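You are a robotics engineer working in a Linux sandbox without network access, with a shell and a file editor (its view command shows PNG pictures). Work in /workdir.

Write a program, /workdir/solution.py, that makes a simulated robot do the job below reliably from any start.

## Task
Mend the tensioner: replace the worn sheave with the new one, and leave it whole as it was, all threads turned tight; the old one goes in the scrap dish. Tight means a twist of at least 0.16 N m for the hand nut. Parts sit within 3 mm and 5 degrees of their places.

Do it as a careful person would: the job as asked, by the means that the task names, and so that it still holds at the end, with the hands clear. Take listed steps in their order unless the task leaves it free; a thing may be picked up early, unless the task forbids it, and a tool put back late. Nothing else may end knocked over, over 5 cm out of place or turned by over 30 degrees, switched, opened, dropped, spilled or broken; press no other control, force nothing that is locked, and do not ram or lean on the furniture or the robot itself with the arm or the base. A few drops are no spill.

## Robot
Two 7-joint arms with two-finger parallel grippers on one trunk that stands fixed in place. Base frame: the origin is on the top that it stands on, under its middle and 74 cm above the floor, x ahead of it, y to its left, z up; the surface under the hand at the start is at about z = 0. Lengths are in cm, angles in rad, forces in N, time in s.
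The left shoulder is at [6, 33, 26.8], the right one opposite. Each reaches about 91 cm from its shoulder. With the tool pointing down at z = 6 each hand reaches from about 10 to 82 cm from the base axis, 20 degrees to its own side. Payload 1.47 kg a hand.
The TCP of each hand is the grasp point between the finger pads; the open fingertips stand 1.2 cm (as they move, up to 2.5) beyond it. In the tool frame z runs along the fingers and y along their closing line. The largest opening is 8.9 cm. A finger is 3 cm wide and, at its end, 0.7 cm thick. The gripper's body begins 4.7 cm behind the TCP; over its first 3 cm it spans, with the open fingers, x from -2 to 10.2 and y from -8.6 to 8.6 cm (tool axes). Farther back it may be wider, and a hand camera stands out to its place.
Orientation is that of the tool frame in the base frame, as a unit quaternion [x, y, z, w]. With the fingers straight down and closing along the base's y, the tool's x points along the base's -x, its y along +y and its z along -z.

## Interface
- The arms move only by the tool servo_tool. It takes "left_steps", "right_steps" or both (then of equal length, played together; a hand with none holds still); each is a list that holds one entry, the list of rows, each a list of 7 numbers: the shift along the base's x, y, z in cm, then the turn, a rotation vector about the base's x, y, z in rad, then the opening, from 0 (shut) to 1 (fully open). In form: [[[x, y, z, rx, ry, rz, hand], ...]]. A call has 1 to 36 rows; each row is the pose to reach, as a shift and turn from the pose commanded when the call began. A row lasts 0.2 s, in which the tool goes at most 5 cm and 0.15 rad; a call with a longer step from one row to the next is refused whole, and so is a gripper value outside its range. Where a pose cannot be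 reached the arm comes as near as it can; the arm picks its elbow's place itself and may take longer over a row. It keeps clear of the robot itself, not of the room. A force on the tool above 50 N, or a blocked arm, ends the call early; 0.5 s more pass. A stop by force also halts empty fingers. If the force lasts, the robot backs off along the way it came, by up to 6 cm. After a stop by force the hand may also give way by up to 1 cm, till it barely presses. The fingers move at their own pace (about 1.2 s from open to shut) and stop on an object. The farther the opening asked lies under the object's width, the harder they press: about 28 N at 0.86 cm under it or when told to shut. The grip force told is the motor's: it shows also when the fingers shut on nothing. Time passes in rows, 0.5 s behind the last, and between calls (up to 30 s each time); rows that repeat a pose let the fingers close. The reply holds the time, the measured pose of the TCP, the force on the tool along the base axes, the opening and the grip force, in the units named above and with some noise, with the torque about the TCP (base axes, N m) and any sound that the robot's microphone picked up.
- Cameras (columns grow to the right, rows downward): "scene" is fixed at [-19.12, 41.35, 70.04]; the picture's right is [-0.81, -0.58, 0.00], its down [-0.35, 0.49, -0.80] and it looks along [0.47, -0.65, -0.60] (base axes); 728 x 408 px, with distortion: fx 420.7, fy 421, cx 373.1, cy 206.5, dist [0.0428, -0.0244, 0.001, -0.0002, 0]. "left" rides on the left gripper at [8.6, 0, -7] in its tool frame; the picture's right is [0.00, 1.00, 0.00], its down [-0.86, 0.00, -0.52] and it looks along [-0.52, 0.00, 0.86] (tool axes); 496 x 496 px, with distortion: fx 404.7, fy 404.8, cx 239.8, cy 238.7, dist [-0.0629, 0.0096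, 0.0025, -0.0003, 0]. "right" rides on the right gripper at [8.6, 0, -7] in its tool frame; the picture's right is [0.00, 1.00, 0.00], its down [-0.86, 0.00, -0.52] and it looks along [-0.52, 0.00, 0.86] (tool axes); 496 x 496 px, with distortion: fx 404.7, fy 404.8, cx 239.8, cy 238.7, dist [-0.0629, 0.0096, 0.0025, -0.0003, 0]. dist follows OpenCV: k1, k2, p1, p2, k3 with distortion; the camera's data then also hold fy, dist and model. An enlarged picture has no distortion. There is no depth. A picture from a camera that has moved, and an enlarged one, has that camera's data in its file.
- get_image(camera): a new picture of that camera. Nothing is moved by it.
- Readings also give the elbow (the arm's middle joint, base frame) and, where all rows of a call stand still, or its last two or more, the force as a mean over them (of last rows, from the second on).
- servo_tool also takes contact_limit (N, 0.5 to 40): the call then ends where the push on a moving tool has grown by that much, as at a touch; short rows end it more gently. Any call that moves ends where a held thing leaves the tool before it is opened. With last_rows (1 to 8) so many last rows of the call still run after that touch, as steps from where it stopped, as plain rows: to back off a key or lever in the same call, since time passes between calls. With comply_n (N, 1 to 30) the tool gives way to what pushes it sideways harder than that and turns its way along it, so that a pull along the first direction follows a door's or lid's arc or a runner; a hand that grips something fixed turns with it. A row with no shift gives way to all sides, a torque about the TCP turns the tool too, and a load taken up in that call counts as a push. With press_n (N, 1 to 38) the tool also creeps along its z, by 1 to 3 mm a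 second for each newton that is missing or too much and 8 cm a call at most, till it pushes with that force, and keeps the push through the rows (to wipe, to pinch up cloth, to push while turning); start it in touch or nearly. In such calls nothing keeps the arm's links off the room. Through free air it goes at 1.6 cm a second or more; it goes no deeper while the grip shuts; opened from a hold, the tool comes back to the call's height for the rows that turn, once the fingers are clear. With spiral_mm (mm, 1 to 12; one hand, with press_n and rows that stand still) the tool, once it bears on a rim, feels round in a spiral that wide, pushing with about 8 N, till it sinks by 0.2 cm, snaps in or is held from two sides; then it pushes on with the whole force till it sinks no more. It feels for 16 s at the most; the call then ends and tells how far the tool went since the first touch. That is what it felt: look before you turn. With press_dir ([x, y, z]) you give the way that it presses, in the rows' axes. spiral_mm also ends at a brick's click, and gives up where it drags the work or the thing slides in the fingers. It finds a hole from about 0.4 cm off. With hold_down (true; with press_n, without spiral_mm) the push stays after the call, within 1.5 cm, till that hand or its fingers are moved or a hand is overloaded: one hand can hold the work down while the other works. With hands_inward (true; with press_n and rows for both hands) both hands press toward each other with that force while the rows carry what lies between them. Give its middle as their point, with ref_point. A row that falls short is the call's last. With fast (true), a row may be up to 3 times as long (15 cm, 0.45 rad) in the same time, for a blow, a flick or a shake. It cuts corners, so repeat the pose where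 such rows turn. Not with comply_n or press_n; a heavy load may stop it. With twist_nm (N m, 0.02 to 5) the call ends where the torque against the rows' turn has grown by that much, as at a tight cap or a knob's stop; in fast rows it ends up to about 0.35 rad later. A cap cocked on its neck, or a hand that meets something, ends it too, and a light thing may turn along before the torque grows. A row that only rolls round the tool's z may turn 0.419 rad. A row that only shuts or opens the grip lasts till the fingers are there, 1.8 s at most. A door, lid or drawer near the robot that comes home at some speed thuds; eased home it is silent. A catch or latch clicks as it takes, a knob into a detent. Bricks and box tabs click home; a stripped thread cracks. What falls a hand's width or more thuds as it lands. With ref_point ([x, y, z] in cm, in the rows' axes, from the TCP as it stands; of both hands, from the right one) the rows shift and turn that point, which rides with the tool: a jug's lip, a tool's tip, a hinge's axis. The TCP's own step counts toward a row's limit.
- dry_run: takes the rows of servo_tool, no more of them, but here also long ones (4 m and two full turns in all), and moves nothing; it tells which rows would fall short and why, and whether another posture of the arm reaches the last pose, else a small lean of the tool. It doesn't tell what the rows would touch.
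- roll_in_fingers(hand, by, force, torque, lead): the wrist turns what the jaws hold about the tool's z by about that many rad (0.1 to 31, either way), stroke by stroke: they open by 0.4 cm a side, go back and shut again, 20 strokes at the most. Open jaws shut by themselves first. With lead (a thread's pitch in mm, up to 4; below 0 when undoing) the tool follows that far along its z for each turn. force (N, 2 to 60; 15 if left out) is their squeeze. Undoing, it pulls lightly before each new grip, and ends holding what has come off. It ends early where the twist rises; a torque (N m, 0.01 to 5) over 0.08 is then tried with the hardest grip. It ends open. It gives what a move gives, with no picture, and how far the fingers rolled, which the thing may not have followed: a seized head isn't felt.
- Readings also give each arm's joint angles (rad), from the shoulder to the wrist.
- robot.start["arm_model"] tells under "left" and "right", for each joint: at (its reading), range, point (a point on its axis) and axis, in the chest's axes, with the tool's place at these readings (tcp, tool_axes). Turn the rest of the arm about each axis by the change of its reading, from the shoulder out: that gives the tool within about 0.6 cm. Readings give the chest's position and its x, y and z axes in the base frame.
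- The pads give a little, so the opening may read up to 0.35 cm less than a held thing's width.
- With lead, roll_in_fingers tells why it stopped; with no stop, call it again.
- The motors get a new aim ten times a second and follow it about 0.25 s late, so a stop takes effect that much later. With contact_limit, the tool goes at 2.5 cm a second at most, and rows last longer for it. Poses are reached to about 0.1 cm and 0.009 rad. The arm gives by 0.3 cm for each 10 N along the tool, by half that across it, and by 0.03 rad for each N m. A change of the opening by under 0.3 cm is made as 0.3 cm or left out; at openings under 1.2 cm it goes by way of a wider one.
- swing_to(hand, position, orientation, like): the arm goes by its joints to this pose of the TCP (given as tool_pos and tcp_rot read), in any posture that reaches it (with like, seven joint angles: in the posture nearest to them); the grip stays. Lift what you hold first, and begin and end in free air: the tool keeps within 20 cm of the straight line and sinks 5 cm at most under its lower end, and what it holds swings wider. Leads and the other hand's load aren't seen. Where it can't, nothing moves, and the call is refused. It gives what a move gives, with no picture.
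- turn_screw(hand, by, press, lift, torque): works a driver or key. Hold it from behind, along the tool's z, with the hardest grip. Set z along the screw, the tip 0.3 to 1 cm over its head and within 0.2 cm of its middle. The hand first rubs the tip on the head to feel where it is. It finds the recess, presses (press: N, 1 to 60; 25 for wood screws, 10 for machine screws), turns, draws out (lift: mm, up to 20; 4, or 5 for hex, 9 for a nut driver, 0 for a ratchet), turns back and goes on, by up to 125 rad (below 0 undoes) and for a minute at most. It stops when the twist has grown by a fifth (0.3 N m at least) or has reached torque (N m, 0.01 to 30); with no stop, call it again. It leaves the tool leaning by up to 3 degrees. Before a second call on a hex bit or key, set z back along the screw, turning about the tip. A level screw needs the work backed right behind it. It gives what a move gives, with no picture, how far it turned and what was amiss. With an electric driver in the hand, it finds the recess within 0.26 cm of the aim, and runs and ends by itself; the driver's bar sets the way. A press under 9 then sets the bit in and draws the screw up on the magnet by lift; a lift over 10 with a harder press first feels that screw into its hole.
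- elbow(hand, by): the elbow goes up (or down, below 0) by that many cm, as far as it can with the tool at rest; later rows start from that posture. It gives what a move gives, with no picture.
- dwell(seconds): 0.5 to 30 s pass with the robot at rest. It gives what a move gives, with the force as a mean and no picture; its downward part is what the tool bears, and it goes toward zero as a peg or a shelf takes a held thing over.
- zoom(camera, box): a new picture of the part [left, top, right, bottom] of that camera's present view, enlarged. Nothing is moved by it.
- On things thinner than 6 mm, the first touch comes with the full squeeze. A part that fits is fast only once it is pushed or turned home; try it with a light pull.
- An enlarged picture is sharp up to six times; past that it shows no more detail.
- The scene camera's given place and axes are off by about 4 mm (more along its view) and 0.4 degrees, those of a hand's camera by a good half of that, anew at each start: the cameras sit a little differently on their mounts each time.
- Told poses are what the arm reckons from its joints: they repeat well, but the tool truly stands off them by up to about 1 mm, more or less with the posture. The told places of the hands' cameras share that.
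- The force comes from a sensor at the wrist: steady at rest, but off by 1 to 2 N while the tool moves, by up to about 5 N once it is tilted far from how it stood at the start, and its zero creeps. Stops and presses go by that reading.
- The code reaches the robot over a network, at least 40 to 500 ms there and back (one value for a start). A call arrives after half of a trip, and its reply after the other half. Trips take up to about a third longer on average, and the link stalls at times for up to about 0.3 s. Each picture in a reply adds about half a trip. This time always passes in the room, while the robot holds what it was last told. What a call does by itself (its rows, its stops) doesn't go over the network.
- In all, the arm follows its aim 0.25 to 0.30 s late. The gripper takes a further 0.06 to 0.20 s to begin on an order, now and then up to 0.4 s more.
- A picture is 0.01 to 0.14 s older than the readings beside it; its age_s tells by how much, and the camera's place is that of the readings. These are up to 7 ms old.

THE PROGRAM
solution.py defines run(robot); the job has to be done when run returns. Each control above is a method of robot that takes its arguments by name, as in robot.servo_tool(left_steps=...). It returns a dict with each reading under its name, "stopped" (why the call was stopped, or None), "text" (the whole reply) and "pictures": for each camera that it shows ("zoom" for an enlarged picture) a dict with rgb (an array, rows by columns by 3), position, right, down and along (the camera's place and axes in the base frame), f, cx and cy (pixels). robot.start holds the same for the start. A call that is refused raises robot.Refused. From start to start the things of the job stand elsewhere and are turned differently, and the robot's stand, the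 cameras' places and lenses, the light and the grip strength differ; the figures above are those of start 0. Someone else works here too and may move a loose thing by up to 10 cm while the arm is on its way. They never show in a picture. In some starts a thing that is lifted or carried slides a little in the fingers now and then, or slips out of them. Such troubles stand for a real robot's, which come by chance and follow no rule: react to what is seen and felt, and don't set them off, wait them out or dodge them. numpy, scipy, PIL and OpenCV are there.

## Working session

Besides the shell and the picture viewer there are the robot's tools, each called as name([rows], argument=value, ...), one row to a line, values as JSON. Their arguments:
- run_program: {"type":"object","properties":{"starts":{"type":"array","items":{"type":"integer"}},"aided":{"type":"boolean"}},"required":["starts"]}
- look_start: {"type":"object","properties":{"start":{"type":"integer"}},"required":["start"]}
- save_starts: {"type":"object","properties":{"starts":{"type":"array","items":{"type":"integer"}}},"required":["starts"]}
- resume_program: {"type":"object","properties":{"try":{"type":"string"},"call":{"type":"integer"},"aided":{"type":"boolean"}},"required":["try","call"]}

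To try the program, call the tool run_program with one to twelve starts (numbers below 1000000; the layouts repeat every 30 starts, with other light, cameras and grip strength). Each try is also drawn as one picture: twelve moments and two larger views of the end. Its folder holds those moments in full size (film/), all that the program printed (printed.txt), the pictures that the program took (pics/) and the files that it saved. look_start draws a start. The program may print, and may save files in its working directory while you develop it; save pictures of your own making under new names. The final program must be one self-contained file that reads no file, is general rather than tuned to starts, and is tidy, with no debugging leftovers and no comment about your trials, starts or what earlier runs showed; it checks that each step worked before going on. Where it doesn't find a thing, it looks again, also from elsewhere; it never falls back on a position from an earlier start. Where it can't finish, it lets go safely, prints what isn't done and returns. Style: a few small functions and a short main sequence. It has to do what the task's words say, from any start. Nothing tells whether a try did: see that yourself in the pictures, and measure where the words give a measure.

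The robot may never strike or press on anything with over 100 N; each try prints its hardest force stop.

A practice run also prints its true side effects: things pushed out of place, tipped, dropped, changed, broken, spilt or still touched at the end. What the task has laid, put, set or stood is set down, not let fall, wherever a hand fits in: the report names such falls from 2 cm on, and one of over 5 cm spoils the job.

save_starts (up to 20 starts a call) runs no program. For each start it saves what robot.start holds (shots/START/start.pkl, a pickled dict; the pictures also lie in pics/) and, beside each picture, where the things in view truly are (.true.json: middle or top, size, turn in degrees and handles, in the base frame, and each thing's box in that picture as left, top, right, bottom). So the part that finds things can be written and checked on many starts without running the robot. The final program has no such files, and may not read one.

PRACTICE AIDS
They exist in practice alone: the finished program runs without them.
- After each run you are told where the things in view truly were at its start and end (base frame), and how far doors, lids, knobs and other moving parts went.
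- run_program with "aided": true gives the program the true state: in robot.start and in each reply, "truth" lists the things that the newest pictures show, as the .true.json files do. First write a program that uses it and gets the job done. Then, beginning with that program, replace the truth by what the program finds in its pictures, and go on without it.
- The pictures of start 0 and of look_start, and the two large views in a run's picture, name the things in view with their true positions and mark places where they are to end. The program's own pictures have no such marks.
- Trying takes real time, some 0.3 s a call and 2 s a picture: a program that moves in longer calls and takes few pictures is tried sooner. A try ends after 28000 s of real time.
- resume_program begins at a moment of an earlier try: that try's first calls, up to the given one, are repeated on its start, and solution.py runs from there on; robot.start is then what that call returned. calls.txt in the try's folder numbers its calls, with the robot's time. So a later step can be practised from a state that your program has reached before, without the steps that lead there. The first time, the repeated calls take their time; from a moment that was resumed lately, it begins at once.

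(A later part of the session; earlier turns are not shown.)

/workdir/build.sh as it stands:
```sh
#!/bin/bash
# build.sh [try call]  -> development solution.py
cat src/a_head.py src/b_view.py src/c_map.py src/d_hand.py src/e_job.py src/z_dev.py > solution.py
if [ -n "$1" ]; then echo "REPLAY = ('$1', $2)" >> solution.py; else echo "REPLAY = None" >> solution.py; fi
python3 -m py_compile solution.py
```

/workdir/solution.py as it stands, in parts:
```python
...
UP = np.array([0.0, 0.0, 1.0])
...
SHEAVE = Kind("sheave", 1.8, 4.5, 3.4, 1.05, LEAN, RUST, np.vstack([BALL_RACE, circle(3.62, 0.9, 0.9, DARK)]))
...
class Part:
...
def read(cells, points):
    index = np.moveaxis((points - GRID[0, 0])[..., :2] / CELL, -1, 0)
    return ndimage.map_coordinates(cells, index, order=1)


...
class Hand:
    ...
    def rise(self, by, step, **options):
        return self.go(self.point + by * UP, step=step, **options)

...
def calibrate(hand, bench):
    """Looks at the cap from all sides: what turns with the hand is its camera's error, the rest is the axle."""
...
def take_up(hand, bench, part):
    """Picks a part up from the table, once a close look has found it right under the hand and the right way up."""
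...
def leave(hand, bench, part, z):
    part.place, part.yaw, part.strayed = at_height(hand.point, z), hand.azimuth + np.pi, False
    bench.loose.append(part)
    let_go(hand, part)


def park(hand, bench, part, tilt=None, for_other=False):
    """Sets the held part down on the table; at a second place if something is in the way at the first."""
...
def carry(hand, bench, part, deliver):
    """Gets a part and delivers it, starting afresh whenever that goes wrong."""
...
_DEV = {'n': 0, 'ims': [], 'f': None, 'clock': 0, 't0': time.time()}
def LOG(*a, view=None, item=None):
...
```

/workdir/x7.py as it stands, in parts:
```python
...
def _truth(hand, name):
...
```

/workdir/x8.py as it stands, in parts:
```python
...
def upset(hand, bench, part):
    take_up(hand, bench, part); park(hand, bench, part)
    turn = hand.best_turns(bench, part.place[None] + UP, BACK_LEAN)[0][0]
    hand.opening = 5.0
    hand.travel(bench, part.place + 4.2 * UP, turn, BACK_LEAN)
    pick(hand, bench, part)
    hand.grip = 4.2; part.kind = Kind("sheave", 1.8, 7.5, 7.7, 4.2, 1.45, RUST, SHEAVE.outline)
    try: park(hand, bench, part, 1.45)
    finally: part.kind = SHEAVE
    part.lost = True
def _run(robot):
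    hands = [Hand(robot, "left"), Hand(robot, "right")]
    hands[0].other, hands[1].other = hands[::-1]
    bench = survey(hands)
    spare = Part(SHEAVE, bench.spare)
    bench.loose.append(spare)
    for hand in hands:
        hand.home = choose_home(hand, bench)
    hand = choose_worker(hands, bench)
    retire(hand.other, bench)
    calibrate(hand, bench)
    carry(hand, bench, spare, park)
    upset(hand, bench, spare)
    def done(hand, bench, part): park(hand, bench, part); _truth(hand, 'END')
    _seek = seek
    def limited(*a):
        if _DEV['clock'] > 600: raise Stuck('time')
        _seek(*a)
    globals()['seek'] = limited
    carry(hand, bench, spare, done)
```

run_program(starts=[1,5,8,20], aided=true)

```text
start 1: the program ran to its end; ended at 215 s after 118 calls; force stops 0; side effects: sheave is still touched; picture: runs/032_start1/film.png
truly, at the start (base frame, cm): line sheave middle [28.0, -15.0, 3.1], turned -90.0 degrees; new sheave middle [24.3, 25.9, 0.9], turned 75.0 degrees; line sheave middle [28.0, -15.0, 8.5], turned -90.0 degrees; line sheave middle [28.0, -15.0, 11.2], turned -90.0 degrees; guard link middle [30.8, -15.0, 12.4], turned -90.0 degrees; hand nut middle [28.0, -15.0, 13.7], turned -90.0 degrees; thread cap middle [28.0, -15.0, 15.3], turned -90.0 degrees; worn sheave middle [28.0, -15.0, 5.8], turned -90.0 degrees; scrap dish inside top [29.0, -50.0, 0.4], turned -90.0 degrees; scrap dish middle [29.0, -50.0, 1.5], turned -90.0 degrees; leaflet middle [55.2, -18.4, 13.3], turned -70.0 degrees
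truly, at the end (base frame, cm): line sheave middle [28.0, -15.0, 3.1], turned -90.0 degrees; brass spacer middle [28.0, -15.0, 4.5], turned -90.0 degrees; new sheave middle [41.9, 39.6, 6.0], turned -11.0 degrees; brass spacer middle [28.0, -15.0, 7.2], turned -90.0 degrees; line sheave middle [28.0, -15.0, 8.5], turned -90.0 degrees; line sheave middle [28.0, -15.0, 11.2], turned -90.0 degrees; guard link middle [30.8, -15.0, 12.4], turned -90.0 degrees; hand nut middle [28.0, -15.0, 13.7], turned -90.0 degrees; thread cap middle [28.0, -15.0, 15.3], turned -90.0 degrees; worn sheave middle [28.0, -15.0, 5.8], turned -90.0 degrees; scrap dish inside top [29.0, -50.0, 0.4], turned -90.0 degrees
CRASH e, turn, tilt)
                    ~~~~~^^^^^^^^^^^^^^^^^^^^^^^^^^^^^^^^
  File "solution.py", line 1265, in lower
    r = _lower(hand, bench, place, turn, tilt)
  File "solution.py", line 905, in lower
    raise Retry("there is nothing to lay it on")
<run_path>.Retry: there is nothing to lay it on

start 5: the program ran to its end; ended at 200 s after 123 calls; force stops 0; side effects: sheave is still touched; picture: runs/032_start5/film.png
truly, at the start (base frame, cm): line sheave middle [55.0, 2.0, 3.1], turned -180.0 degrees; new sheave middle [62.3, 14.5, 0.9], turned -16.0 degrees; line sheave middle [55.0, 2.0, 8.5], turned -180.0 degrees; line sheave middle [55.0, 2.0, 11.2], turned -180.0 degrees; guard link middle [55.0, -0.8, 12.4], turned -180.0 degrees; hand nut middle [55.0, 2.0, 13.7], turned -180.0 degrees; thread cap middle [55.0, 2.0, 15.3], turned -180.0 degrees; worn sheave middle [55.0, 2.0, 5.8], turned -180.0 degrees; scrap dish inside top [20.0, 1.0, 0.4], turned -180.0 degrees; leaflet middle [61.2, -21.1, 13.3], turned -168.0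 degrees; scrap dish middle [20.0, 1.0, 1.5], turned -180.0 degrees
truly, at the end (base frame, cm): line sheave middle [55.0, 2.0, 3.1], turned -180.0 degrees; new sheave middle [51.0, 22.9, 6.0], turned -33.0 degrees; line sheave middle [55.0, 2.0, 8.5], turned -180.0 degrees; line sheave middle [55.0, 2.0, 11.2], turned -180.0 degrees; guard link middle [55.0, -0.8, 12.4], turned -180.0 degrees; hand nut middle [55.0, 2.0, 13.7], turned -180.0 degrees; thread cap middle [55.0, 2.0, 15.3], turned -180.0 degrees; worn sheave middle [55.0, 2.0, 5.8], turned -180.0 degrees; scrap dish inside top [20.0, 1.0, 0.4], turned -180.0 degrees; scrap dish middle [20.0, 1.0, 1.5], turned -180.0 degrees; leaflet middle [61.2, -21.1, 13.3], turned -168.0 degrees
CRASH e, turn, tilt)
                    ~~~~~^^^^^^^^^^^^^^^^^^^^^^^^^^^^^^^^
  File "solution.py", line 1265, in lower
    r = _lower(hand, bench, place, turn, tilt)
  File "solution.py", line 905, in lower
    raise Retry("there is nothing to lay it on")
<run_path>.Retry: there is nothing to lay it on

start 8: the program ran to its end; ended at 126 s after 101 calls; force stops 0; side effects: none; picture: runs/032_start8/film.png
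truly, at the start (base frame, cm): line sheave middle [23.0, -15.0, 3.1], turned -90.0 degrees; line sheave middle [23.0, -15.0, 8.5], turned -90.0 degrees; line sheave middle [23.0, -15.0, 11.2], turned -90.0 degrees; guard link middle [25.8, -15.0, 12.4], turned -90.0 degrees; hand nut middle [23.0, -15.0, 13.7], turned -90.0 degrees; thread cap middle [23.0, -15.0, 15.3], turned -90.0 degrees; worn sheave middle [23.0, -15.0, 5.8], turned -90.0 degrees; scrap dish inside top [24.0, -50.0, 0.4], turned -90.0 degrees; leaflet middle [46.9, -27.9, 13.3], turned -80.0 degrees; scrap dish middle [24.0, -50.0, 1.5], turned -90.0 degrees
truly, at the end (base frame, cm): line sheave middle [23.0, -15.0, 3.1], turned -90.0 degrees; new sheave middle [21.5, 23.2, 0.9], turned 11.0 degrees; line sheave middle [23.0, -15.0, 8.5], turned -90.0 degrees; line sheave middle [23.0, -15.0, 11.2], turned -90.0 degrees; guard link middle [25.8, -15.0, 12.4], turned -90.0 degrees; hand nut middle [23.0, -15.0, 13.7], turned -90.0 degrees; thread cap middle [23.0, -15.0, 15.3], turned -90.0 degrees; worn sheave middle [23.0, -15.0, 5.8], turned -90.0 degrees; scrap dish inside top [24.0, -50.0, 0.4], turned -90.0 degrees
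Trying again: the sheave slipped out of the fingers.
CRASH ^^^^^^^
  File "solution.py", line 1117, in recover
    part.mounted, part.lost, part.tried = slipped and span(hand.point - part.seat) < 5, True, []
                                                           ~~~~~~~~~~~^~~~~~~~~~~
TypeError: unsupported operand type(s) for -: 'float' and 'NoneType'

start 20: the program ran to its end; ended at 314 s after 167 calls; force stops 0; side effects: sheave is still touched; picture: runs/032_start20/film.png
truly, at the start (base frame, cm): line sheave middle [23.0, -5.0, 3.1], turned -90.0 degrees; new sheave middle [25.5, 7.6, 0.9], turned 92.0 degrees; line sheave middle [23.0, -5.0, 8.5], turned -90.0 degrees; line sheave middle [23.0, -5.0, 11.2], turned -90.0 degrees; guard link middle [25.8, -5.0, 12.4], turned -90.0 degrees; hand nut middle [23.0, -5.0, 13.7], turned -90.0 degrees; thread cap middle [23.0, -5.0, 15.3], turned -90.0 degrees; worn sheave middle [23.0, -5.0, 5.8], turned -90.0 degrees; scrap dish inside top [24.0, -40.0, 0.4], turned -90.0 degrees; leaflet middle [52.7, -17.7, 13.3], turned -86.0 degrees; scrap dish middle [24.0, -40.0, 1.5], turned -90.0 degrees
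truly, at the end (base frame, cm): line sheave middle [23.0, -5.0, 3.1], turned -90.0 degrees; new sheave middle [4.0, -60.1, 6.2], turned -79.0 degrees; line sheave middle [23.0, -5.0, 8.5], turned -90.0 degrees; brass spacer middle [23.0, -5.0, 9.9], turned -90.0 degrees; line sheave middle [23.0, -5.0, 11.2], turned -90.0 degrees; guard link middle [25.8, -5.0, 12.4], turned -90.0 degrees; hand nut middle [23.0, -5.0, 13.7], turned -90.0 degrees; thread cap middle [23.0, -5.0, 15.3], turned -90.0 degrees; worn sheave middle [23.0, -5.0, 5.8], turned -90.0 degrees; scrap dish inside top [24.0, -40.0, 0.4], turned -90.0 degrees; scrap dish middle [24.0, -40.0, 1.5], turned -90.0 degrees
CRASH e, turn, tilt)
                    ~~~~~^^^^^^^^^^^^^^^^^^^^^^^^^^^^^^^^
  File "solution.py", line 1265, in lower
    r = _lower(hand, bench, place, turn, tilt)
  File "solution.py", line 905, in lower
    raise Retry("there is nothing to lay it on")
<run_path>.Retry: there is nothing to lay it on
```

```bash
cd /workdir && grep -E "TRUTH|laid|shut|RETRY|joints" runs/032_start1/log.txt | cut -c1-190 | tail -8 && python3 - <<'EOF'
s=open('x8.py').read()
s=s.replace('''    try: park(hand, bench, part, 1.45)
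    finally: part.kind = SHEAVE
''','''    try: park(hand, bench, part, 1.45)
    except Retry: bench.shunned.pop(); leave(hand, bench, part, 0.0)
    finally: part.kind = SHEAVE
''').replace("spare = Part(SHEAVE, bench.spare)","spare = Part(SHEAVE, bench.spare, bench.axle + 4.9 * UP)").replace('''    carry(hand, bench, spare, park)
    upset(hand, bench, spare)
''','''    carry(hand, bench, spare, upset)
''').replace("    take_up(hand, bench, part); park(hand, bench, part)\n","    park(hand, bench, part)\n").replace("    calibrate(hand, bench)\n","    calibrate(hand, bench)\n")
open('x8.py','w').write(s)
EOF
./build.sh && cat x8.py >> solution.py && python3 -m py_compile solution.py && tail -42 solution.py
```

```text
[90 147s 289r] shut 3.36 [0.02 0.02 0.02] [-0.2 -0.5  0.4]
[95 160s 320r] laid [0.03 0.03 0.01] [-0.4  0.1  0.4] 3.36 stopped in row 24 (left hand): the force on the tool changed by as muc
[101 170s 342r] shut 3.36 [ 0.06 -0.01 -0.  ] [ 0.  -0.6  0.3]
[103 178s 359r] laid [ 0.07 -0.05 -0.01] [-0.3 -0.4  0.5] 3.36 stopped in row 24 (left hand): the force on the tool changed by as muc
[110 197s 400r] shut 3.36 [-0.05  0.    0.07] [-0.3  0.3  0.4]
   TRUTH lifted new sheave [28.6, 4.5, 3.9] tilt 0 yaw -7.0 point [28.51  4.43  4.1 ]
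[118 215s 470r] laid [-0.11  0.01 -0.78] [-0.6 -0.4  0. ] 3.36 None
        for x in (t['things'] if isinstance(t, dict) else t):
            if 'new sheave' in x['name'] and 'centre' in x: out[x['name']] = x
    for t in out.values(): print('   TRUTH', tag, t['name'], t['centre'], 'tilt', t['tilt'], 'yaw', t['yaw'], 'point', hand.point, file=_DEV['f'], flush=True)
_lower, _let_go = lower, let_go
def lower(hand, bench, place, turn, tilt):
    if tilt > 1.3: hand.rise(3.0, 1.0); _truth(hand, 'lifted')
    r = _lower(hand, bench, place, turn, tilt)
    if tilt > 1.3: LOG('joints', hand.joints); _truth(hand, 'stood')
    return r
def let_go(hand, part):
    _let_go(hand, part)
    if hand.tilt > 1.3: _truth(hand, 'released')
def upset(hand, bench, part):
    park(hand, bench, part)
    turn = hand.best_turns(bench, part.place[None] + UP, BACK_LEAN)[0][0]
    hand.opening = 5.0
    hand.travel(bench, part.place + 4.2 * UP, turn, BACK_LEAN)
    pick(hand, bench, part)
    hand.grip = 4.2; part.kind = Kind("sheave", 1.8, 7.5, 7.7, 4.2, 1.45, RUST, SHEAVE.outline)
    try: park(hand, bench, part, 1.45)
    except Retry: bench.shunned.pop(); leave(hand, bench, part, 0.0)
    finally: part.kind = SHEAVE
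    part.lost = True
def _run(robot):
    hands = [Hand(robot, "left"), Hand(robot, "right")]
    hands[0].other, hands[1].other = hands[::-1]
    bench = survey(hands)
    spare = Part(SHEAVE, bench.spare, bench.axle + 4.9 * UP)
    bench.loose.append(spare)
    for hand in hands:
        hand.home = choose_home(hand, bench)
    hand = choose_worker(hands, bench)
    retire(hand.other, bench)
    calibrate(hand, bench)
    carry(hand, bench, spare, upset)
    def done(hand, bench, part): park(hand, bench, part); _truth(hand, 'END')
    _seek = seek
    def limited(*a):
        if _DEV['clock'] > 600: raise Stuck('time')
        _seek(*a)
    globals()['seek'] = limited
    carry(hand, bench, spare, done)
```

run_program(starts=[1,5,8,20], aided=true)

```text
start 1: the program ran to its end; ended at 355 s after 191 calls; force stops 0; side effects: none; picture: runs/033_start1/film.png
truly, at the start (base frame, cm): line sheave middle [28.0, -15.0, 3.1], turned -90.0 degrees; new sheave middle [24.3, 25.9, 0.9], turned 75.0 degrees; line sheave middle [28.0, -15.0, 8.5], turned -90.0 degrees; line sheave middle [28.0, -15.0, 11.2], turned -90.0 degrees; guard link middle [30.8, -15.0, 12.4], turned -90.0 degrees; hand nut middle [28.0, -15.0, 13.7], turned -90.0 degrees; thread cap middle [28.0, -15.0, 15.3], turned -90.0 degrees; worn sheave middle [28.0, -15.0, 5.8], turned -90.0 degrees; scrap dish inside top [29.0, -50.0, 0.4], turned -90.0 degrees; scrap dish middle [29.0, -50.0, 1.5], turned -90.0 degrees; leaflet middle [55.2, -18.4, 13.3], turned -70.0 degrees
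truly, at the end (base frame, cm): line sheave middle [28.0, -15.0, 3.1], turned -90.0 degrees; new sheave middle [28.6, 4.6, 0.9], turned -15.0 degrees; line sheave middle [28.0, -15.0, 8.5], turned -90.0 degrees; line sheave middle [28.0, -15.0, 11.2], turned -90.0 degrees; guard link middle [30.8, -15.0, 12.4], turned -90.0 degrees; hand nut middle [28.0, -15.0, 13.7], turned -90.0 degrees; thread cap middle [28.0, -15.0, 15.3], turned -90.0 degrees; worn sheave middle [28.0, -15.0, 5.8], turned -90.0 degrees; scrap dish inside top [29.0, -50.0, 0.4], turned -90.0 degrees; leaflet middle [55.2, -18.4, 13.3], turned -70.0 degrees

start 5: the program ran to its end; ended at 747 s after 450 calls; force stops 0; side effects: none; picture: runs/033_start5/film.png
truly, at the start (base frame, cm): line sheave middle [55.0, 2.0, 3.1], turned -180.0 degrees; new sheave middle [62.3, 14.5, 0.9], turned -16.0 degrees; line sheave middle [55.0, 2.0, 8.5], turned -180.0 degrees; line sheave middle [55.0, 2.0, 11.2], turned -180.0 degrees; guard link middle [55.0, -0.8, 12.4], turned -180.0 degrees; hand nut middle [55.0, 2.0, 13.7], turned -180.0 degrees; thread cap middle [55.0, 2.0, 15.3], turned -180.0 degrees; worn sheave middle [55.0, 2.0, 5.8], turned -180.0 degrees; scrap dish inside top [20.0, 1.0, 0.4], turned -180.0 degrees; leaflet middle [61.2, -21.1, 13.3], turned -168.0 degrees; scrap dish middle [20.0, 1.0, 1.5], turned -180.0 degrees
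truly, at the end (base frame, cm): line sheave middle [55.0, 2.0, 3.1], turned -180.0 degrees; new sheave middle [47.8, 0.2, 3.9], turned -118.0 degrees; line sheave middle [55.0, 2.0, 8.5], turned -180.0 degrees; line sheave middle [55.0, 2.0, 11.2], turned -179.0 degrees; guard link middle [55.1, -0.8, 12.4], turned -180.0 degrees; hand nut middle [55.0, 2.0, 13.7], turned -180.0 degrees; thread cap middle [55.0, 2.0, 15.3], turned -180.0 degrees; worn sheave middle [55.0, 2.0, 5.8], turned -180.0 degrees; scrap dish inside top [20.0, 1.0, 0.4], turned -180.0 degrees; leaflet middle [61.2, -21.1, 13.3], turned -168.0 degrees; scrap dish middle [20.0, 1.0, 1.5], turned -180.0 degrees
Trying again: the fingers missed the sheave.
Trying again: the sheave slipped out of the fingers.
Trying again: the sheave slipped out of the fingers.
Trying again: the left hand fell short.
CRASH e)
    ~~~~~^^^^^^^^^^^^^^^^^^^^^^^^^^
  File "solution.py", line 1134, in carry
    seek(hand, bench, part)
    ~~~~^^^^^^^^^^^^^^^^^^^
  File "solution.py", line 1297, in limited
    if _DEV['clock'] > 600: raise Stuck('time')
                            ^^^^^^^^^^^^^^^^^^^
<run_path>.Stuck: time

start 8: the program ran to its end; ended at 445 s after 283 calls; force stops 0; side effects: none; picture: runs/033_start8/film.png
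truly, at the start (base frame, cm): line sheave middle [23.0, -15.0, 3.1], turned -90.0 degrees; line sheave middle [23.0, -15.0, 8.5], turned -90.0 degrees; line sheave middle [23.0, -15.0, 11.2], turned -90.0 degrees; guard link middle [25.8, -15.0, 12.4], turned -90.0 degrees; hand nut middle [23.0, -15.0, 13.7], turned -90.0 degrees; thread cap middle [23.0, -15.0, 15.3], turned -90.0 degrees; worn sheave middle [23.0, -15.0, 5.8], turned -90.0 degrees; scrap dish inside top [24.0, -50.0, 0.4], turned -90.0 degrees; leaflet middle [46.9, -27.9, 13.3], turned -80.0 degrees; scrap dish middle [24.0, -50.0, 1.5], turned -90.0 degrees
truly, at the end (base frame, cm): line sheave middle [23.0, -15.0, 3.1], turned -90.0 degrees; new sheave middle [20.9, -67.6, 0.9], turned 67.0 degrees; line sheave middle [23.0, -15.0, 8.5], turned -90.0 degrees; line sheave middle [23.0, -15.0, 11.2], turned -90.0 degrees; guard link middle [25.8, -15.0, 12.4], turned -90.0 degrees; worn sheave middle [23.0, -15.0, 5.8], turned -90.0 degrees; scrap dish inside top [24.0, -50.0, 0.4], turned -90.0 degrees; scrap dish middle [24.0, -50.0, 1.5], turned -90.0 degrees
Trying again: the sheave slipped out of the fingers.

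start 20: the program ran to its end; ended at 313 s after 191 calls; force stops 0; side effects: none; picture: runs/033_start20/film.png
truly, at the start (base frame, cm): line sheave middle [23.0, -5.0, 3.1], turned -90.0 degrees; new sheave middle [25.5, 7.6, 0.9], turned 92.0 degrees; line sheave middle [23.0, -5.0, 8.5], turned -90.0 degrees; line sheave middle [23.0, -5.0, 11.2], turned -90.0 degrees; guard link middle [25.8, -5.0, 12.4], turned -90.0 degrees; hand nut middle [23.0, -5.0, 13.7], turned -90.0 degrees; thread cap middle [23.0, -5.0, 15.3], turned -90.0 degrees; worn sheave middle [23.0, -5.0, 5.8], turned -90.0 degrees; scrap dish inside top [24.0, -40.0, 0.4], turned -90.0 degrees; leaflet middle [52.7, -17.7, 13.3], turned -86.0 degrees; scrap dish middle [24.0, -40.0, 1.5], turned -90.0 degrees
truly, at the end (base frame, cm): line sheave middle [23.0, -5.0, 3.1], turned -90.0 degrees; new sheave middle [44.9, 20.9, 0.9], turned 71.0 degrees; line sheave middle [23.0, -5.0, 8.5], turned -90.0 degrees; line sheave middle [23.0, -5.0, 11.2], turned -90.0 degrees; guard link middle [25.8, -5.0, 12.4], turned -90.0 degrees; hand nut middle [23.0, -5.0, 13.7], turned -90.0 degrees; thread cap middle [23.0, -5.0, 15.3], turned -90.0 degrees; worn sheave middle [23.0, -5.0, 5.8], turned -90.0 degrees; scrap dish inside top [24.0, -40.0, 0.4], turned -90.0 degrees; leaflet middle [52.7, -17.7, 13.3], turned -86.0 degrees
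```

```bash
cd /workdir && for s in 1 5 8 20; do echo == $s; sed -n '/TRUTH lifted/,$p' runs/033_start$s/log.txt | grep -vE "suits|approach|>>" | cut -c1-190 | head -60; done
```

```text
== 1
   TRUTH lifted new sheave [28.5, 4.4, 3.9] tilt 0 yaw 1.0 point [28.46  4.42  4.13]
[105 180s 428r] travel left [42.  37.5  7.5] 1.4 1.45 [8 8 8 8 8 8 8 8 8 8 8 8 8 8 8 8 8] [ 1.27 -0.03 -0.56  2.62  0.74  0.67  0.99]
[110 196s 472r] laid [ 0.01  0.03 -0.69] [-0.5 -0.4  0.2] 3.36 None
   TRUTH released new sheave [43.0, 43.3, 0.9] tilt 0 yaw 26.0 point [42.   37.59  6.46]
[114 200s 487r] travel left [42.  37.5 42.5] 0.0 0.0 [30 30 29 29 29 29 30 31 30 31 32 31 33 36 38 40 42] [ 1.01  0.63 -0.44  2.25 -0.88  1.43  2.74]
[157 270s 642r] find sheave 0.0 [43.  43.5  0. ] 0.55
[157 270s 642r] travel left [43.  43.5  9.5] 1.2 0.9 [42 39 36 33 32 32 32 32 29 29 29 29] [-0.11 -0.3  -0.01  1.71 -0.    1.74  0.  ]
[165 294s 698r] measure sheave [42.88 43.34 -0.29  0.  ] 0.92 off [-0.12 -0.16 -0.29]
[165 294s 698r] measure sheave [42.88 43.34 -0.29  0.  ] 0.92 off [-0.12 -0.16 -1.29]
[165 294s 698r] measure sheave [42.88 43.35 -1.17  0.  ] 0.55 off [-0.12 -0.15 -1.17]
[165 294s 698r] measure sheave [42.88 43.35 -1.17  0.  ] 0.53 off [-0.12 -0.15 -2.17]
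[167 301s 712r] felt [42.87 43.3   0.76] [-0.4 -0.7  0.7]
[168 302s 716r] grasp [-0.01  0.01 -0.05] [-0.5 -0.5  0.4] None
[169 304s 721r] shut 3.36 [-0.05  0.01 -0.01] [-0.3 -0.9  0.9]
[170 306s 729r] spot sheave [45.  13.5  0. ] 1.0 1.45 1.45
[170 306s 729r] travel left [45.   13.5   4.34] 1.0 0.9 [ 4  4  4  4  4  4  4  4  4 13 13 13 13 13 12  4] [-0.11  0.21  0.28  2.52 -1.23  1.04  2.65]
[175 321s 771r] laid [ 0.03 -0.02 -0.14] [-1.  -0.4  0.9] 3.36 stopped in row 26 (left hand): the force on the tool changed by as muc
[177 324s 779r] travel left [45.03 13.48  4.25] 0.8 0.62 [29 29 29 29 29] [ 0.72  0.21  0.11  2.48 -1.42  0.91  2.56]
[180 331s 793r] measure sheave [44.92 13.55 -0.26  0.  ] 0.93 off [-0.11  0.07 -0.26]
[181 336s 800r] grasp [-0.05 -0.02  0.01] [-0.3 -0.2  0.3] None
[182 338s 804r] shut 3.39 [-0.05 -0.03  0.01] [-0.4 -0.7  0.3]
[182 338s 804r] spot sheave [28.5  4.5  0. ] 1.46 1.51 1.51
[182 338s 804r] travel left [28.5   4.5   4.36] 1.46 0.62 [4 4 4 4 4 4 4 4 4 4 4 4 4] [ 0.64  0.19 -0.06  2.51 -1.49  0.47  2.29]
[187 350s 842r] laid [-0.01 -0.    0.03] [-0.7 -0.2  0.6] 3.39 stopped in row 25 (left hand): the force on the tool changed by as muc
   TRUTH END new sheave [28.6, 4.6, 0.9] tilt 0 yaw -15.0 point [28.44  4.55  4.06]
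== 5
   TRUTH lifted new sheave [50.9, 15.0, 3.9] tilt 0 yaw -51.0 point [50.93 15.06  4.13]
[189 310s 747r] travel left [51.  22.5  7.5] 1.4 1.45 [ 8 22 22 22 22  8  8  8  8  8  9 10 12 14 14 14 14] [0.1  0.48 0.15 1.88 0.3  1.11 0.68]
[193 326s 790r] laid [-0.05 -0.01 -0.58] [ 0.1  0.  -0.3] 3.4 None
   TRUTH released new sheave [52.1, 28.5, 0.9] tilt 0 yaw -2.0 point [50.92 22.53  6.51]
[197 330s 801r] travel left [51.  22.5 42.5] 0.0 0.0 [24 24 18 18 18 20 23 26 29 31 34 37 40 42] [ 1.    0.74 -0.22  1.95 -1.06  1.53  2.66]
[237 388s 925r] find sheave 0.0 [52. 29.  0.] 0.66
[237 388s 925r] travel left [52.  29.   9.5] 1.0 0.62 [43 39 36 33 29 26 29 28 29 29 29] [ 0.35  0.04 -0.13  1.35  0.    1.75 -0.  ]
[244 408s 970r] measure sheave [52.21 28.45 -0.44  0.  ] 0.81 off [ 0.21 -0.55 -0.44]
[244 408s 970r] measure sheave [52.21 28.45 -0.44  0.  ] 0.81 off [ 0.21 -0.55 -1.44]
[244 408s 970r] measure sheave [52.19 28.42 -0.81  0.  ] 0.62 off [ 0.19 -0.58 -0.81]
[244 408s 970r] measure sheave [52.19 28.42 -0.8   0.  ] 0.62 off [ 0.19 -0.58 -1.8 ]
[246 414s 981r] felt [52.28 28.37  0.82] [ 0.  -0.1  0.2]
[247 415s 983r] grasp [-0.1   0.1  -0.06] [0.1 0.1 0.2] None
[248 417s 988r] shut 3.33 [-0.05  0.07 -0.01] [-0.1  0.   0.4]
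[249 419s 994r] spot sheave [51. 15.  0.] -0.94 2.35 2.35
[249 419s 994r] travel left [51.   15.    4.34] -0.94 0.62 [ 4  4  4  4  4  9 12 16 19 19 19 18 15 12  7  4  4  4  4] [ 0.26  0.23  0.01  2.38 -1.18  0.62  2.21]
[250 421s 1000r] RETRY the sheave slipped out of the fingers [57.29 26.31  4.44]
[253 425s 1011r] travel left [57.  27.  42.5] 0.0 0.0 [29 29 27 31 31 37 42] [ 0.19  0.16  0.01  2.33 -1.2   0.44  1.8 ]
[291 479s 1132r] find sheave 0.0 [57.5 25.5  0. ] 0.71
[291 479s 1132r] travel left [57.5 25.5  9.5] -0.6 0.0 [42 37 34 35 31 29 29] [ 0.14  0.26 -0.03  1.07  0.01  1.82 -0.  ]
[297 496s 1167r] measure sheave [57.31 25.87 -0.39  0.  ] 0.9 off [-0.19  0.37 -0.39]
[297 496s 1167r] measure sheave [57.31 25.87 -0.39  0.  ] 0.91 off [-0.19  0.37 -1.39]
[297 496s 1167r] measure sheave [57.2  25.97 -0.61  0.  ] 0.53 off [-0.3   0.47 -0.61]
[297 496s 1167r] measure sheave [57.2  25.97 -0.61  0.  ] 0.54 off [-0.3   0.47 -1.61]
[299 502s 1183r] felt [57.35 25.86  0.79] [-0.1  0.2  0.3]
[300 503s 1187r] grasp [-0.02  0.   -0.07] [0.  0.  0.1] None
[301 505s 1192r] shut 3.4 [-0.1   0.04 -0.  ] [-0.1  0.3  0.5]
[302 507s 1200r] spot sheave [61.5 16.5  0. ] -0.6 2.49 2.49
[302 507s 1200r] travel left [61.5  16.5   4.35] -0.6 0.0 [4 4 4 4 4] [ 0.17  0.41 -0.03  2.05  0.02  0.68 -0.61]
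[305 516s 1229r] laid [ 0.07 -0.05 -0.12] [-0.3  0.1  0.3] 3.4 stopped in row 25 (left hand): the force on the tool changed by as muc
[307 519s 1239r] travel left [61.57 16.45  4.25] 0.8 0.62 [18 18 18 18 18 18 18 18 18 18 18 18 18] [ 0.26  0.56  0.03  1.76 -0.03  0.82 -0.58]
[313 528s 1261r] measure sheave [61.7  16.31 -0.42  0.  ] 0.92 off [ 0.12 -0.14 -0.42]
[314 532s 1268r] grasp [-0.07 -0.    0.01] [0.  0.1 0.2] None
[315 534s 1273r] shut 3.36 [-0.09  0.   -0.03] [0.2 0.  0.3]
[315 534s 1273r] spot sheave [39.  3.  0.] -0.94 2.28 2.28
[315 534s 1273r] travel left [39.    3.    4.32] -0.94 0.62 [ 4  4  4  4  9 13 16 19 19 19 18 18 18 18 18  7  7  4  4] [ 0.72  0.55 -0.38  2.05 -0.99  0.35  1.85]
[320 544s 1313r] RETRY the sheave slipped out of the fingers [46.01  1.84  7.34]
[323 548s 1323r] travel left [39.   1.5 42.5] 0.0 0.0 [18 18 19 23 27 31 35 39 42] [ 0.27  0.06  0.32  2.38  1.07  0.44 -1.67]
[445 734s 1701r] find sheave 0.0 [49.   0.5  0. ] 0.58
[445 734s 1701r] travel left [49.   0.5  9.5] 0.4 0.62 [43 36 29 23 18 18] [ 0.29  0.02  0.48  1.37 -0.02  1.76  0.01]
[449 746s 1728r] RETRY the left hand fell short [48.91  0.53  9.89]
Traceback (most recent call last):
  File "solution.py", line 1244, in run
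    try: _run(t)
         ~~~~^^^
  File "solution.py", line 1300, in _run
    carry(hand, bench, spare, done)
    ~~~~~^^^^^^^^^^^^^^^^^^^^^^^^^^
  File "solution.py", line 1134, in carry
    seek(hand, bench, part)
    ~~~~^^^^^^^^^^^^^^^^^^^
  File "solution.py", line 1297, in limited
    if _DEV['clock'] > 600: raise Stuck('time')
                            ^^^^^^^^^^^^^^^^^^^
<run_path>.Stuck: time
== 8
   TRUTH lifted new sheave [34.4, 8.9, 3.9] tilt 0 yaw -91.0 point [34.5   8.93  4.07]
[198 289s 719r] travel right [ 10.5 -69.    7.5] -1.4 1.45 [ 8  8  8  8 34 34 34 34 34 34 34 34 34 34 34 34 34 34 34 34 34 34 34 34 33 24 22 21 34 34 34 34 34 34 34 26 26] [0.82 0.63 0.07 1.
[206 319s 799r] laid [ 0.03  0.01 -0.69] [-0.1 -0.6 -1.1] 3.4 None
   TRUTH released new sheave [5.3, -70.8, 0.9] tilt 0 yaw 87.0 point [ 10.45 -68.98   6.56]
[210 323s 810r] travel right [ 19.5 -69.   42.5] 0.0 0.0 [30 30 30 29 29 30 31 32 32 31 32 35 37 40 42] [-0.31  0.63 -0.44  2.25 -0.88  1.44  2.74]
[253 378s 934r] find sheave 0.0 [  5. -71.   0.] 0.6
[253 378s 934r] travel right [  5.  -71.    9.5] -1.2 0.9 [43 40 37 35 32 31 32 32 31 30 29 29 29 29] [-1.29 -0.24  0.07  1.64  0.01  1.73 -0.01]
[261 400s 979r] measure sheave [  5.31 -70.7   -0.13   0.  ] 0.91 off [ 0.31  0.3  -0.13]
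[261 400s 979r] measure sheave [  5.31 -70.7   -0.13   0.  ] 0.91 off [ 0.31  0.3  -1.13]
[261 400s 979r] measure sheave [  5.3  -70.7   -1.01   0.  ] 0.53 off [ 0.3   0.3  -1.01]
[261 400s 979r] measure sheave [  5.3  -70.7   -1.01   0.  ] 0.53 off [ 0.3   0.3  -2.01]
[263 406s 992r] felt [  5.3  -70.75   0.76] [ 0.5 -0.6  0.5]
[264 406s 994r] grasp [ 0.02  0.01 -0.07] [ 0.3 -0.4 -0.2] None
[265 408s 998r] shut 3.4 [0.01 0.02 0.06] [ 0.  -0.5  0.9]
[266 410s 1005r] spot sheave [ 18.  -67.5   0. ] -1.8 0.98 1.59
[266 410s 1005r] travel right [ 18.   -67.5    4.41] -1.8 0.9 [4 4 4 4 4 4 4] [-1.24  0.2   0.11  2.53 -1.2   1.02  2.65]
[270 421s 1040r] laid [-0.04 -0.02 -0.14] [ 0.1 -0.6  0.6] 3.4 stopped in row 26 (right hand): the force on the tool changed by as mu
[272 424s 1048r] travel right [ 17.96 -67.52   4.25] -1.6 0.62 [29 29 29 29] [-1.04  0.39  0.24  2.19 -0.77  1.35  2.74]
[275 430s 1064r] measure sheave [ 18.   -67.46  -0.15   0.  ] 0.92 off [ 0.04  0.06 -0.15]
[276 433s 1072r] grasp [0.05 0.04 0.04] [ 0.5 -0.7  0.4] None
[277 435s 1077r] shut 3.32 [0.05 0.02 0.04] [ 0.7 -1.2  0.5]
[277 435s 1077r] spot sheave [ 21.  -67.5   0. ] -1.78 1.1 1.72
[279 442s 1095r] laid [-0.05 -0.06 -0.01] [ 0.1 -0.6  0.5] 3.32 stopped in row 25 (right hand): the force on the tool changed by as mu
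   TRUTH END new sheave [20.9, -67.6, 0.9] tilt 0 yaw 67.0 point [ 20.94 -67.54   4.07]
== 20
   TRUTH lifted new sheave [45.0, 21.0, 3.9] tilt 0 yaw 138.0 point [45.02 20.96  4.04]
[119 186s 438r] travel left [37.5 16.5  7.5] -1.4 1.45 [8 8 8 8 8 8 8 8 8 8 8 8 8 8 8 8 8] [ 0.2   0.39  0.11  2.   -0.04  1.21  0.03]
[126 206s 491r] laid [-0.02  0.13 -0.75] [ 0.   0.  -0.3] 3.4 None
   TRUTH released new sheave [35.3, 11.5, 0.9] tilt 0 yaw 40.0 point [37.53 16.56  6.44]
[130 209s 503r] travel left [37.5 16.5 42.5] 0.0 0.0 [29 29 29 29 29 29 30 31 30 31 32 31 33 36 38 40 42] [-0.46  0.59  0.22  2.25  0.94  1.53 -2.81]
[172 271s 645r] find sheave 0.0 [35.5 11.   0. ] 0.68
[172 271s 645r] travel left [35.5 11.   9.5] -1.4 0.62 [43 40 37 35 32 31 32 32 31 30 29 29 29 29] [ 0.26 -0.33  0.16  1.72  0.05  1.75 -0.06]
[180 291s 691r] measure sheave [35.54 11.52  0.25  0.  ] 0.89 off [0.04 0.52 0.25]
[180 291s 691r] measure sheave [35.54 11.52  0.25  0.  ] 0.89 off [ 0.04  0.52 -0.75]
[180 291s 691r] measure sheave [35.54 11.55  0.03  0.  ] 0.73 off [0.04 0.55 0.03]
[180 291s 691r] measure sheave [35.54 11.55  0.03  0.  ] 0.73 off [ 0.04  0.55 -0.97]
[182 294s 697r] measure sheave [35.5  11.51  0.25  0.  ] 0.95 off [-0.    0.51  0.25]
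[183 298s 704r] grasp [-0.01 -0.01  0.03] [-0.1  0.2  0.4] None
[184 299s 708r] shut 3.4 [-0.02 -0.02  0.04] [-0.2  0.1  0.2]
[184 299s 708r] spot sheave [45. 21.  0.] -1.21 1.5 1.5
[184 299s 708r] travel left [45.   21.    4.39] -1.21 0.62 [4 4 4 4 4 4 4 4] [ 0.64  0.16 -0.3   2.53  0.97  0.83 -2.52]
[187 309s 734r] laid [0.04 0.01 0.03] [-0.2  0.3  0.7] 3.4 stopped in row 25 (left hand): the force on the tool changed by as muc
   TRUTH END new sheave [44.9, 20.9, 0.9] tilt 0 yaw 71.0 point [44.96 20.98  4.01]
```

View /workdir/runs/033_start5/film.png

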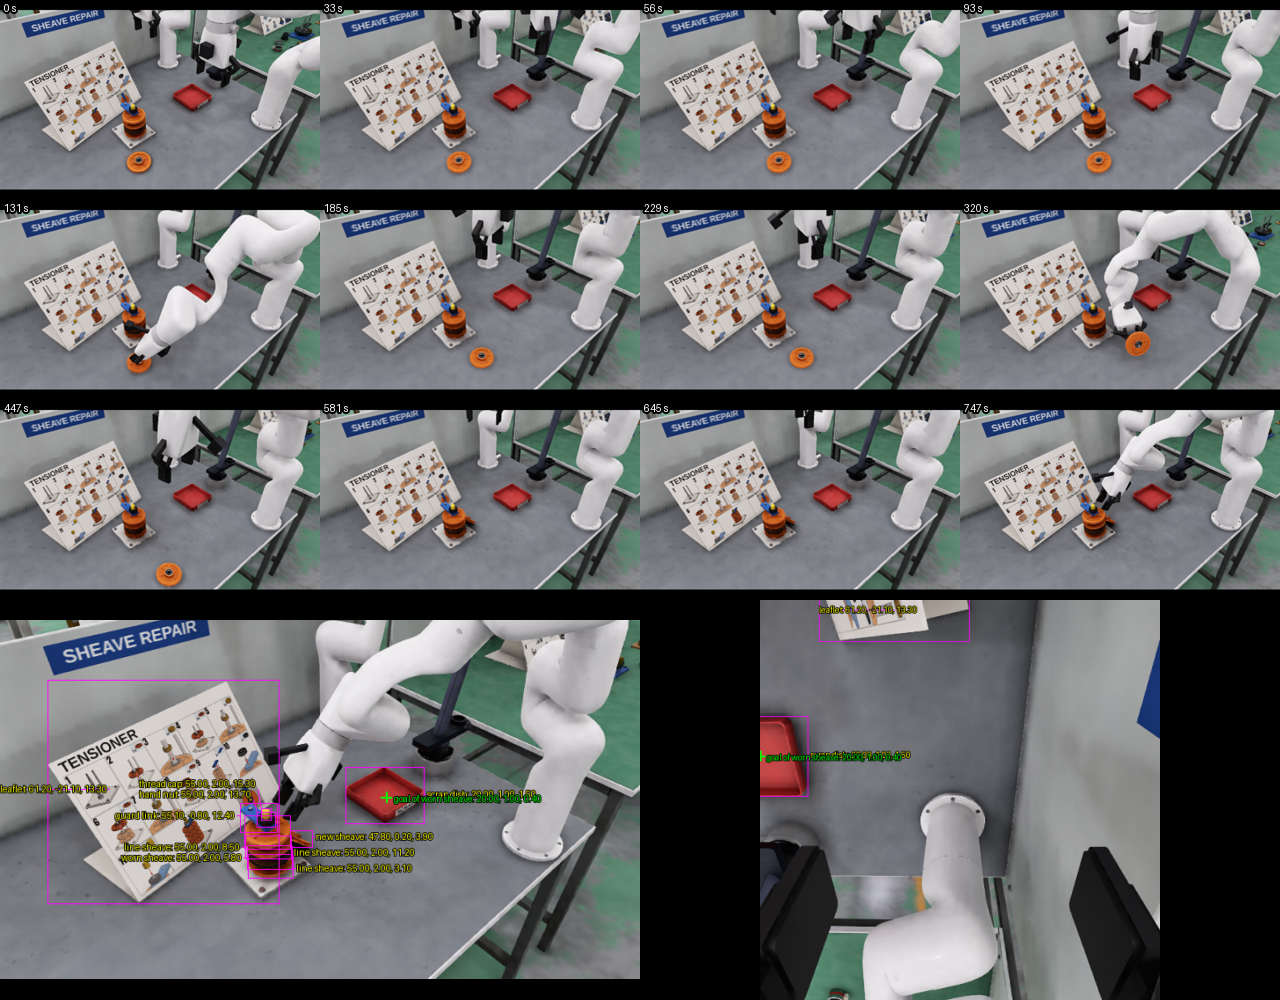

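```bash
cd /workdir && cat > x9.py <<'EOF'

# ---- truth printouts round the turn-over
_lower, _let_go, _seek = lower, let_go, seek
def lower(hand, bench, place, turn, tilt):
    if tilt > 1.3: hand.rise(3.0, 1.0); _truth(hand, 'sheave')
    try: return _lower(hand, bench, place, turn, tilt)
    finally:
        if tilt > 1.3: LOG('joints', hand.joints, hand.point); _truth(hand, 'sheave')
def let_go(hand, part):
    _let_go(hand, part)
    if hand.tilt > 1.3: _truth(hand, 'sheave'); raise SystemError('end of test')
def seek(*a):
    if _DEV['n'] > STOP: raise SystemError('end of test')
    _seek(*a)
STOP = 230
EOF
./build.sh runs/031_start1 226 && cat x7.py x9.py >> solution.py && python3 -m py_compile solution.py; grep -n "^22[4-7]" runs/031_start1/calls.txt | cut -c1-150
```

```text
224:224 441.1 s servo_tool
225:225 442.9 s servo_tool
226:226 444.5 s servo_tool
227:227 447.6 s servo_tool
```

resume_program(try="runs/031_start1", call=226, aided=true)

```text
start 1: the program ran to its end; ended at 500 s after 19 calls; force stops 0; side effects: none; picture: runs/034_start1/film.png
truly, at the start (base frame, cm): line sheave middle [28.0, -15.0, 3.1], turned -90.0 degrees; new sheave middle [24.3, 25.9, 0.9], turned 75.0 degrees; line sheave middle [28.0, -15.0, 8.5], turned -90.0 degrees; line sheave middle [28.0, -15.0, 11.2], turned -90.0 degrees; guard link middle [30.8, -15.0, 12.4], turned -90.0 degrees; hand nut middle [28.0, -15.0, 13.7], turned -90.0 degrees; thread cap middle [28.0, -15.0, 15.3], turned -90.0 degrees; worn sheave middle [28.0, -15.0, 5.8], turned -90.0 degrees; scrap dish inside top [29.0, -50.0, 0.4], turned -90.0 degrees; scrap dish middle [29.0, -50.0, 1.5], turned -90.0 degrees; leaflet middle [55.2, -18.4, 13.3], turned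 -70.0 degrees
truly, at the end (base frame, cm): line sheave middle [28.0, -15.0, 3.1], turned -90.0 degrees; new sheave middle [24.3, 25.9, 0.9], turned 75.0 degrees; line sheave middle [28.0, -15.0, 8.5], turned -89.0 degrees; brass spacer middle [28.0, -15.0, 9.9], turned -89.0 degrees; line sheave middle [34.2, -2.8, 0.9], turned 34.0 degrees; guard link middle [55.6, 28.5, 0.4], turned -58.0 degrees; hand nut middle [25.5, 0.0, 0.7], turned 95.0 degrees; thread cap middle [54.1, 21.0, 0.8], turned -38.0 degrees; worn sheave middle [28.0, -15.0, 5.8], turned -90.0 degrees; scrap dish inside top [29.0, -50.0, 0.4], turned -90.0 degrees; leaflet middle [55.3, -18.4, 13.3], turned -70.0 degrees
Trying again: the sheave slipped out of the fingers.
Trying again: the sheave lay hub down.
CRASH ^^^^^^^^^^^^^^^^^^^
  File "solution.py", line 1134, in carry
    seek(hand, bench, part)
    ~~~~^^^^^^^^^^^^^^^^^^^
  File "solution.py", line 1319, in seek
    if _DEV['n'] > STOP: raise SystemError('end of test')
                         ^^^^^^^^^^^^^^^^^^^^^^^^^^^^^^^^
SystemError: end of test
```

```bash
cd /workdir; sed -n '/^\[226/,$p' runs/034_start1/log.txt | cut -c1-220 | head -30
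```

```text
[226 444s 1147r] find sheave 0.0 [34.  -2.5  0. ] 0.5
[226 444s 1147r] suits left [34.  -2.5  0. ] 0.62 0.98
[226 444s 1147r] approach [-1.27 -2.   -0.45 -3.23  0.6   0.    0.54  0.8   0.62 -0.01  0.8   0.9 ]
[226 444s 1147r] travel left [34.  -2.5  9.5] 0.8 0.62 [42 38 33 30 30 29 29 29] [ 1.01 -0.2  -0.08  1.6  -0.01  1.73  0.02]
[232 467s 1223r] measure sheave [34.18 -2.74  0.39  0.  ] 0.44 off [ 0.18 -0.24  0.39]
[232 467s 1223r] measure sheave [34.18 -2.74  0.39  0.  ] 0.44 off [ 0.18 -0.24 -0.61]
[232 467s 1223r] measure sheave [34.13 -2.75  0.03  0.  ] 0.88 off [ 0.13 -0.25  0.03]
[232 467s 1223r] measure sheave [34.13 -2.75  0.03  0.  ] 0.88 off [ 0.13 -0.25 -0.97]
[232 467s 1223r] travel left [31.23 -2.86  3.  ] -2.15 -0.45 [29 29 18 18 18 18 18 18 18 18 18 18 18 18 18 18 18 18 18 18 18 18 18 18 18 18] [ 0.67  0.13  0.35  2.48 -1.37  0.53  2.14]
[241 494s 1316r] rim [31.31 -2.81  1.07] [-0.1  0.6  1. ] -2.15
[242 495s 1328r] rim shut 7.35 [-0.1 -0.4  0.4]
[244 499s 1356r] RETRY the sheave lay hub down [31.26 -2.81  4.07]
Traceback (most recent call last):
  File "solution.py", line 1244, in run
    try: _run(t)
         ~~~~^^^
  File "solution.py", line 1299, in _run
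    carry(hand, bench, part, put_on if i % 2 else put_aside)
    ~~~~~^^^^^^^^^^^^^^^^^^^^^^^^^^^^^^^^^^^^^^^^^^^^^^^^^^^
  File "solution.py", line 1134, in carry
    seek(hand, bench, part)
    ~~~~^^^^^^^^^^^^^^^^^^^
  File "solution.py", line 1319, in seek
    if _DEV['n'] > STOP: raise SystemError('end of test')
                         ^^^^^^^^^^^^^^^^^^^^^^^^^^^^^^^^
SystemError: end of test
```

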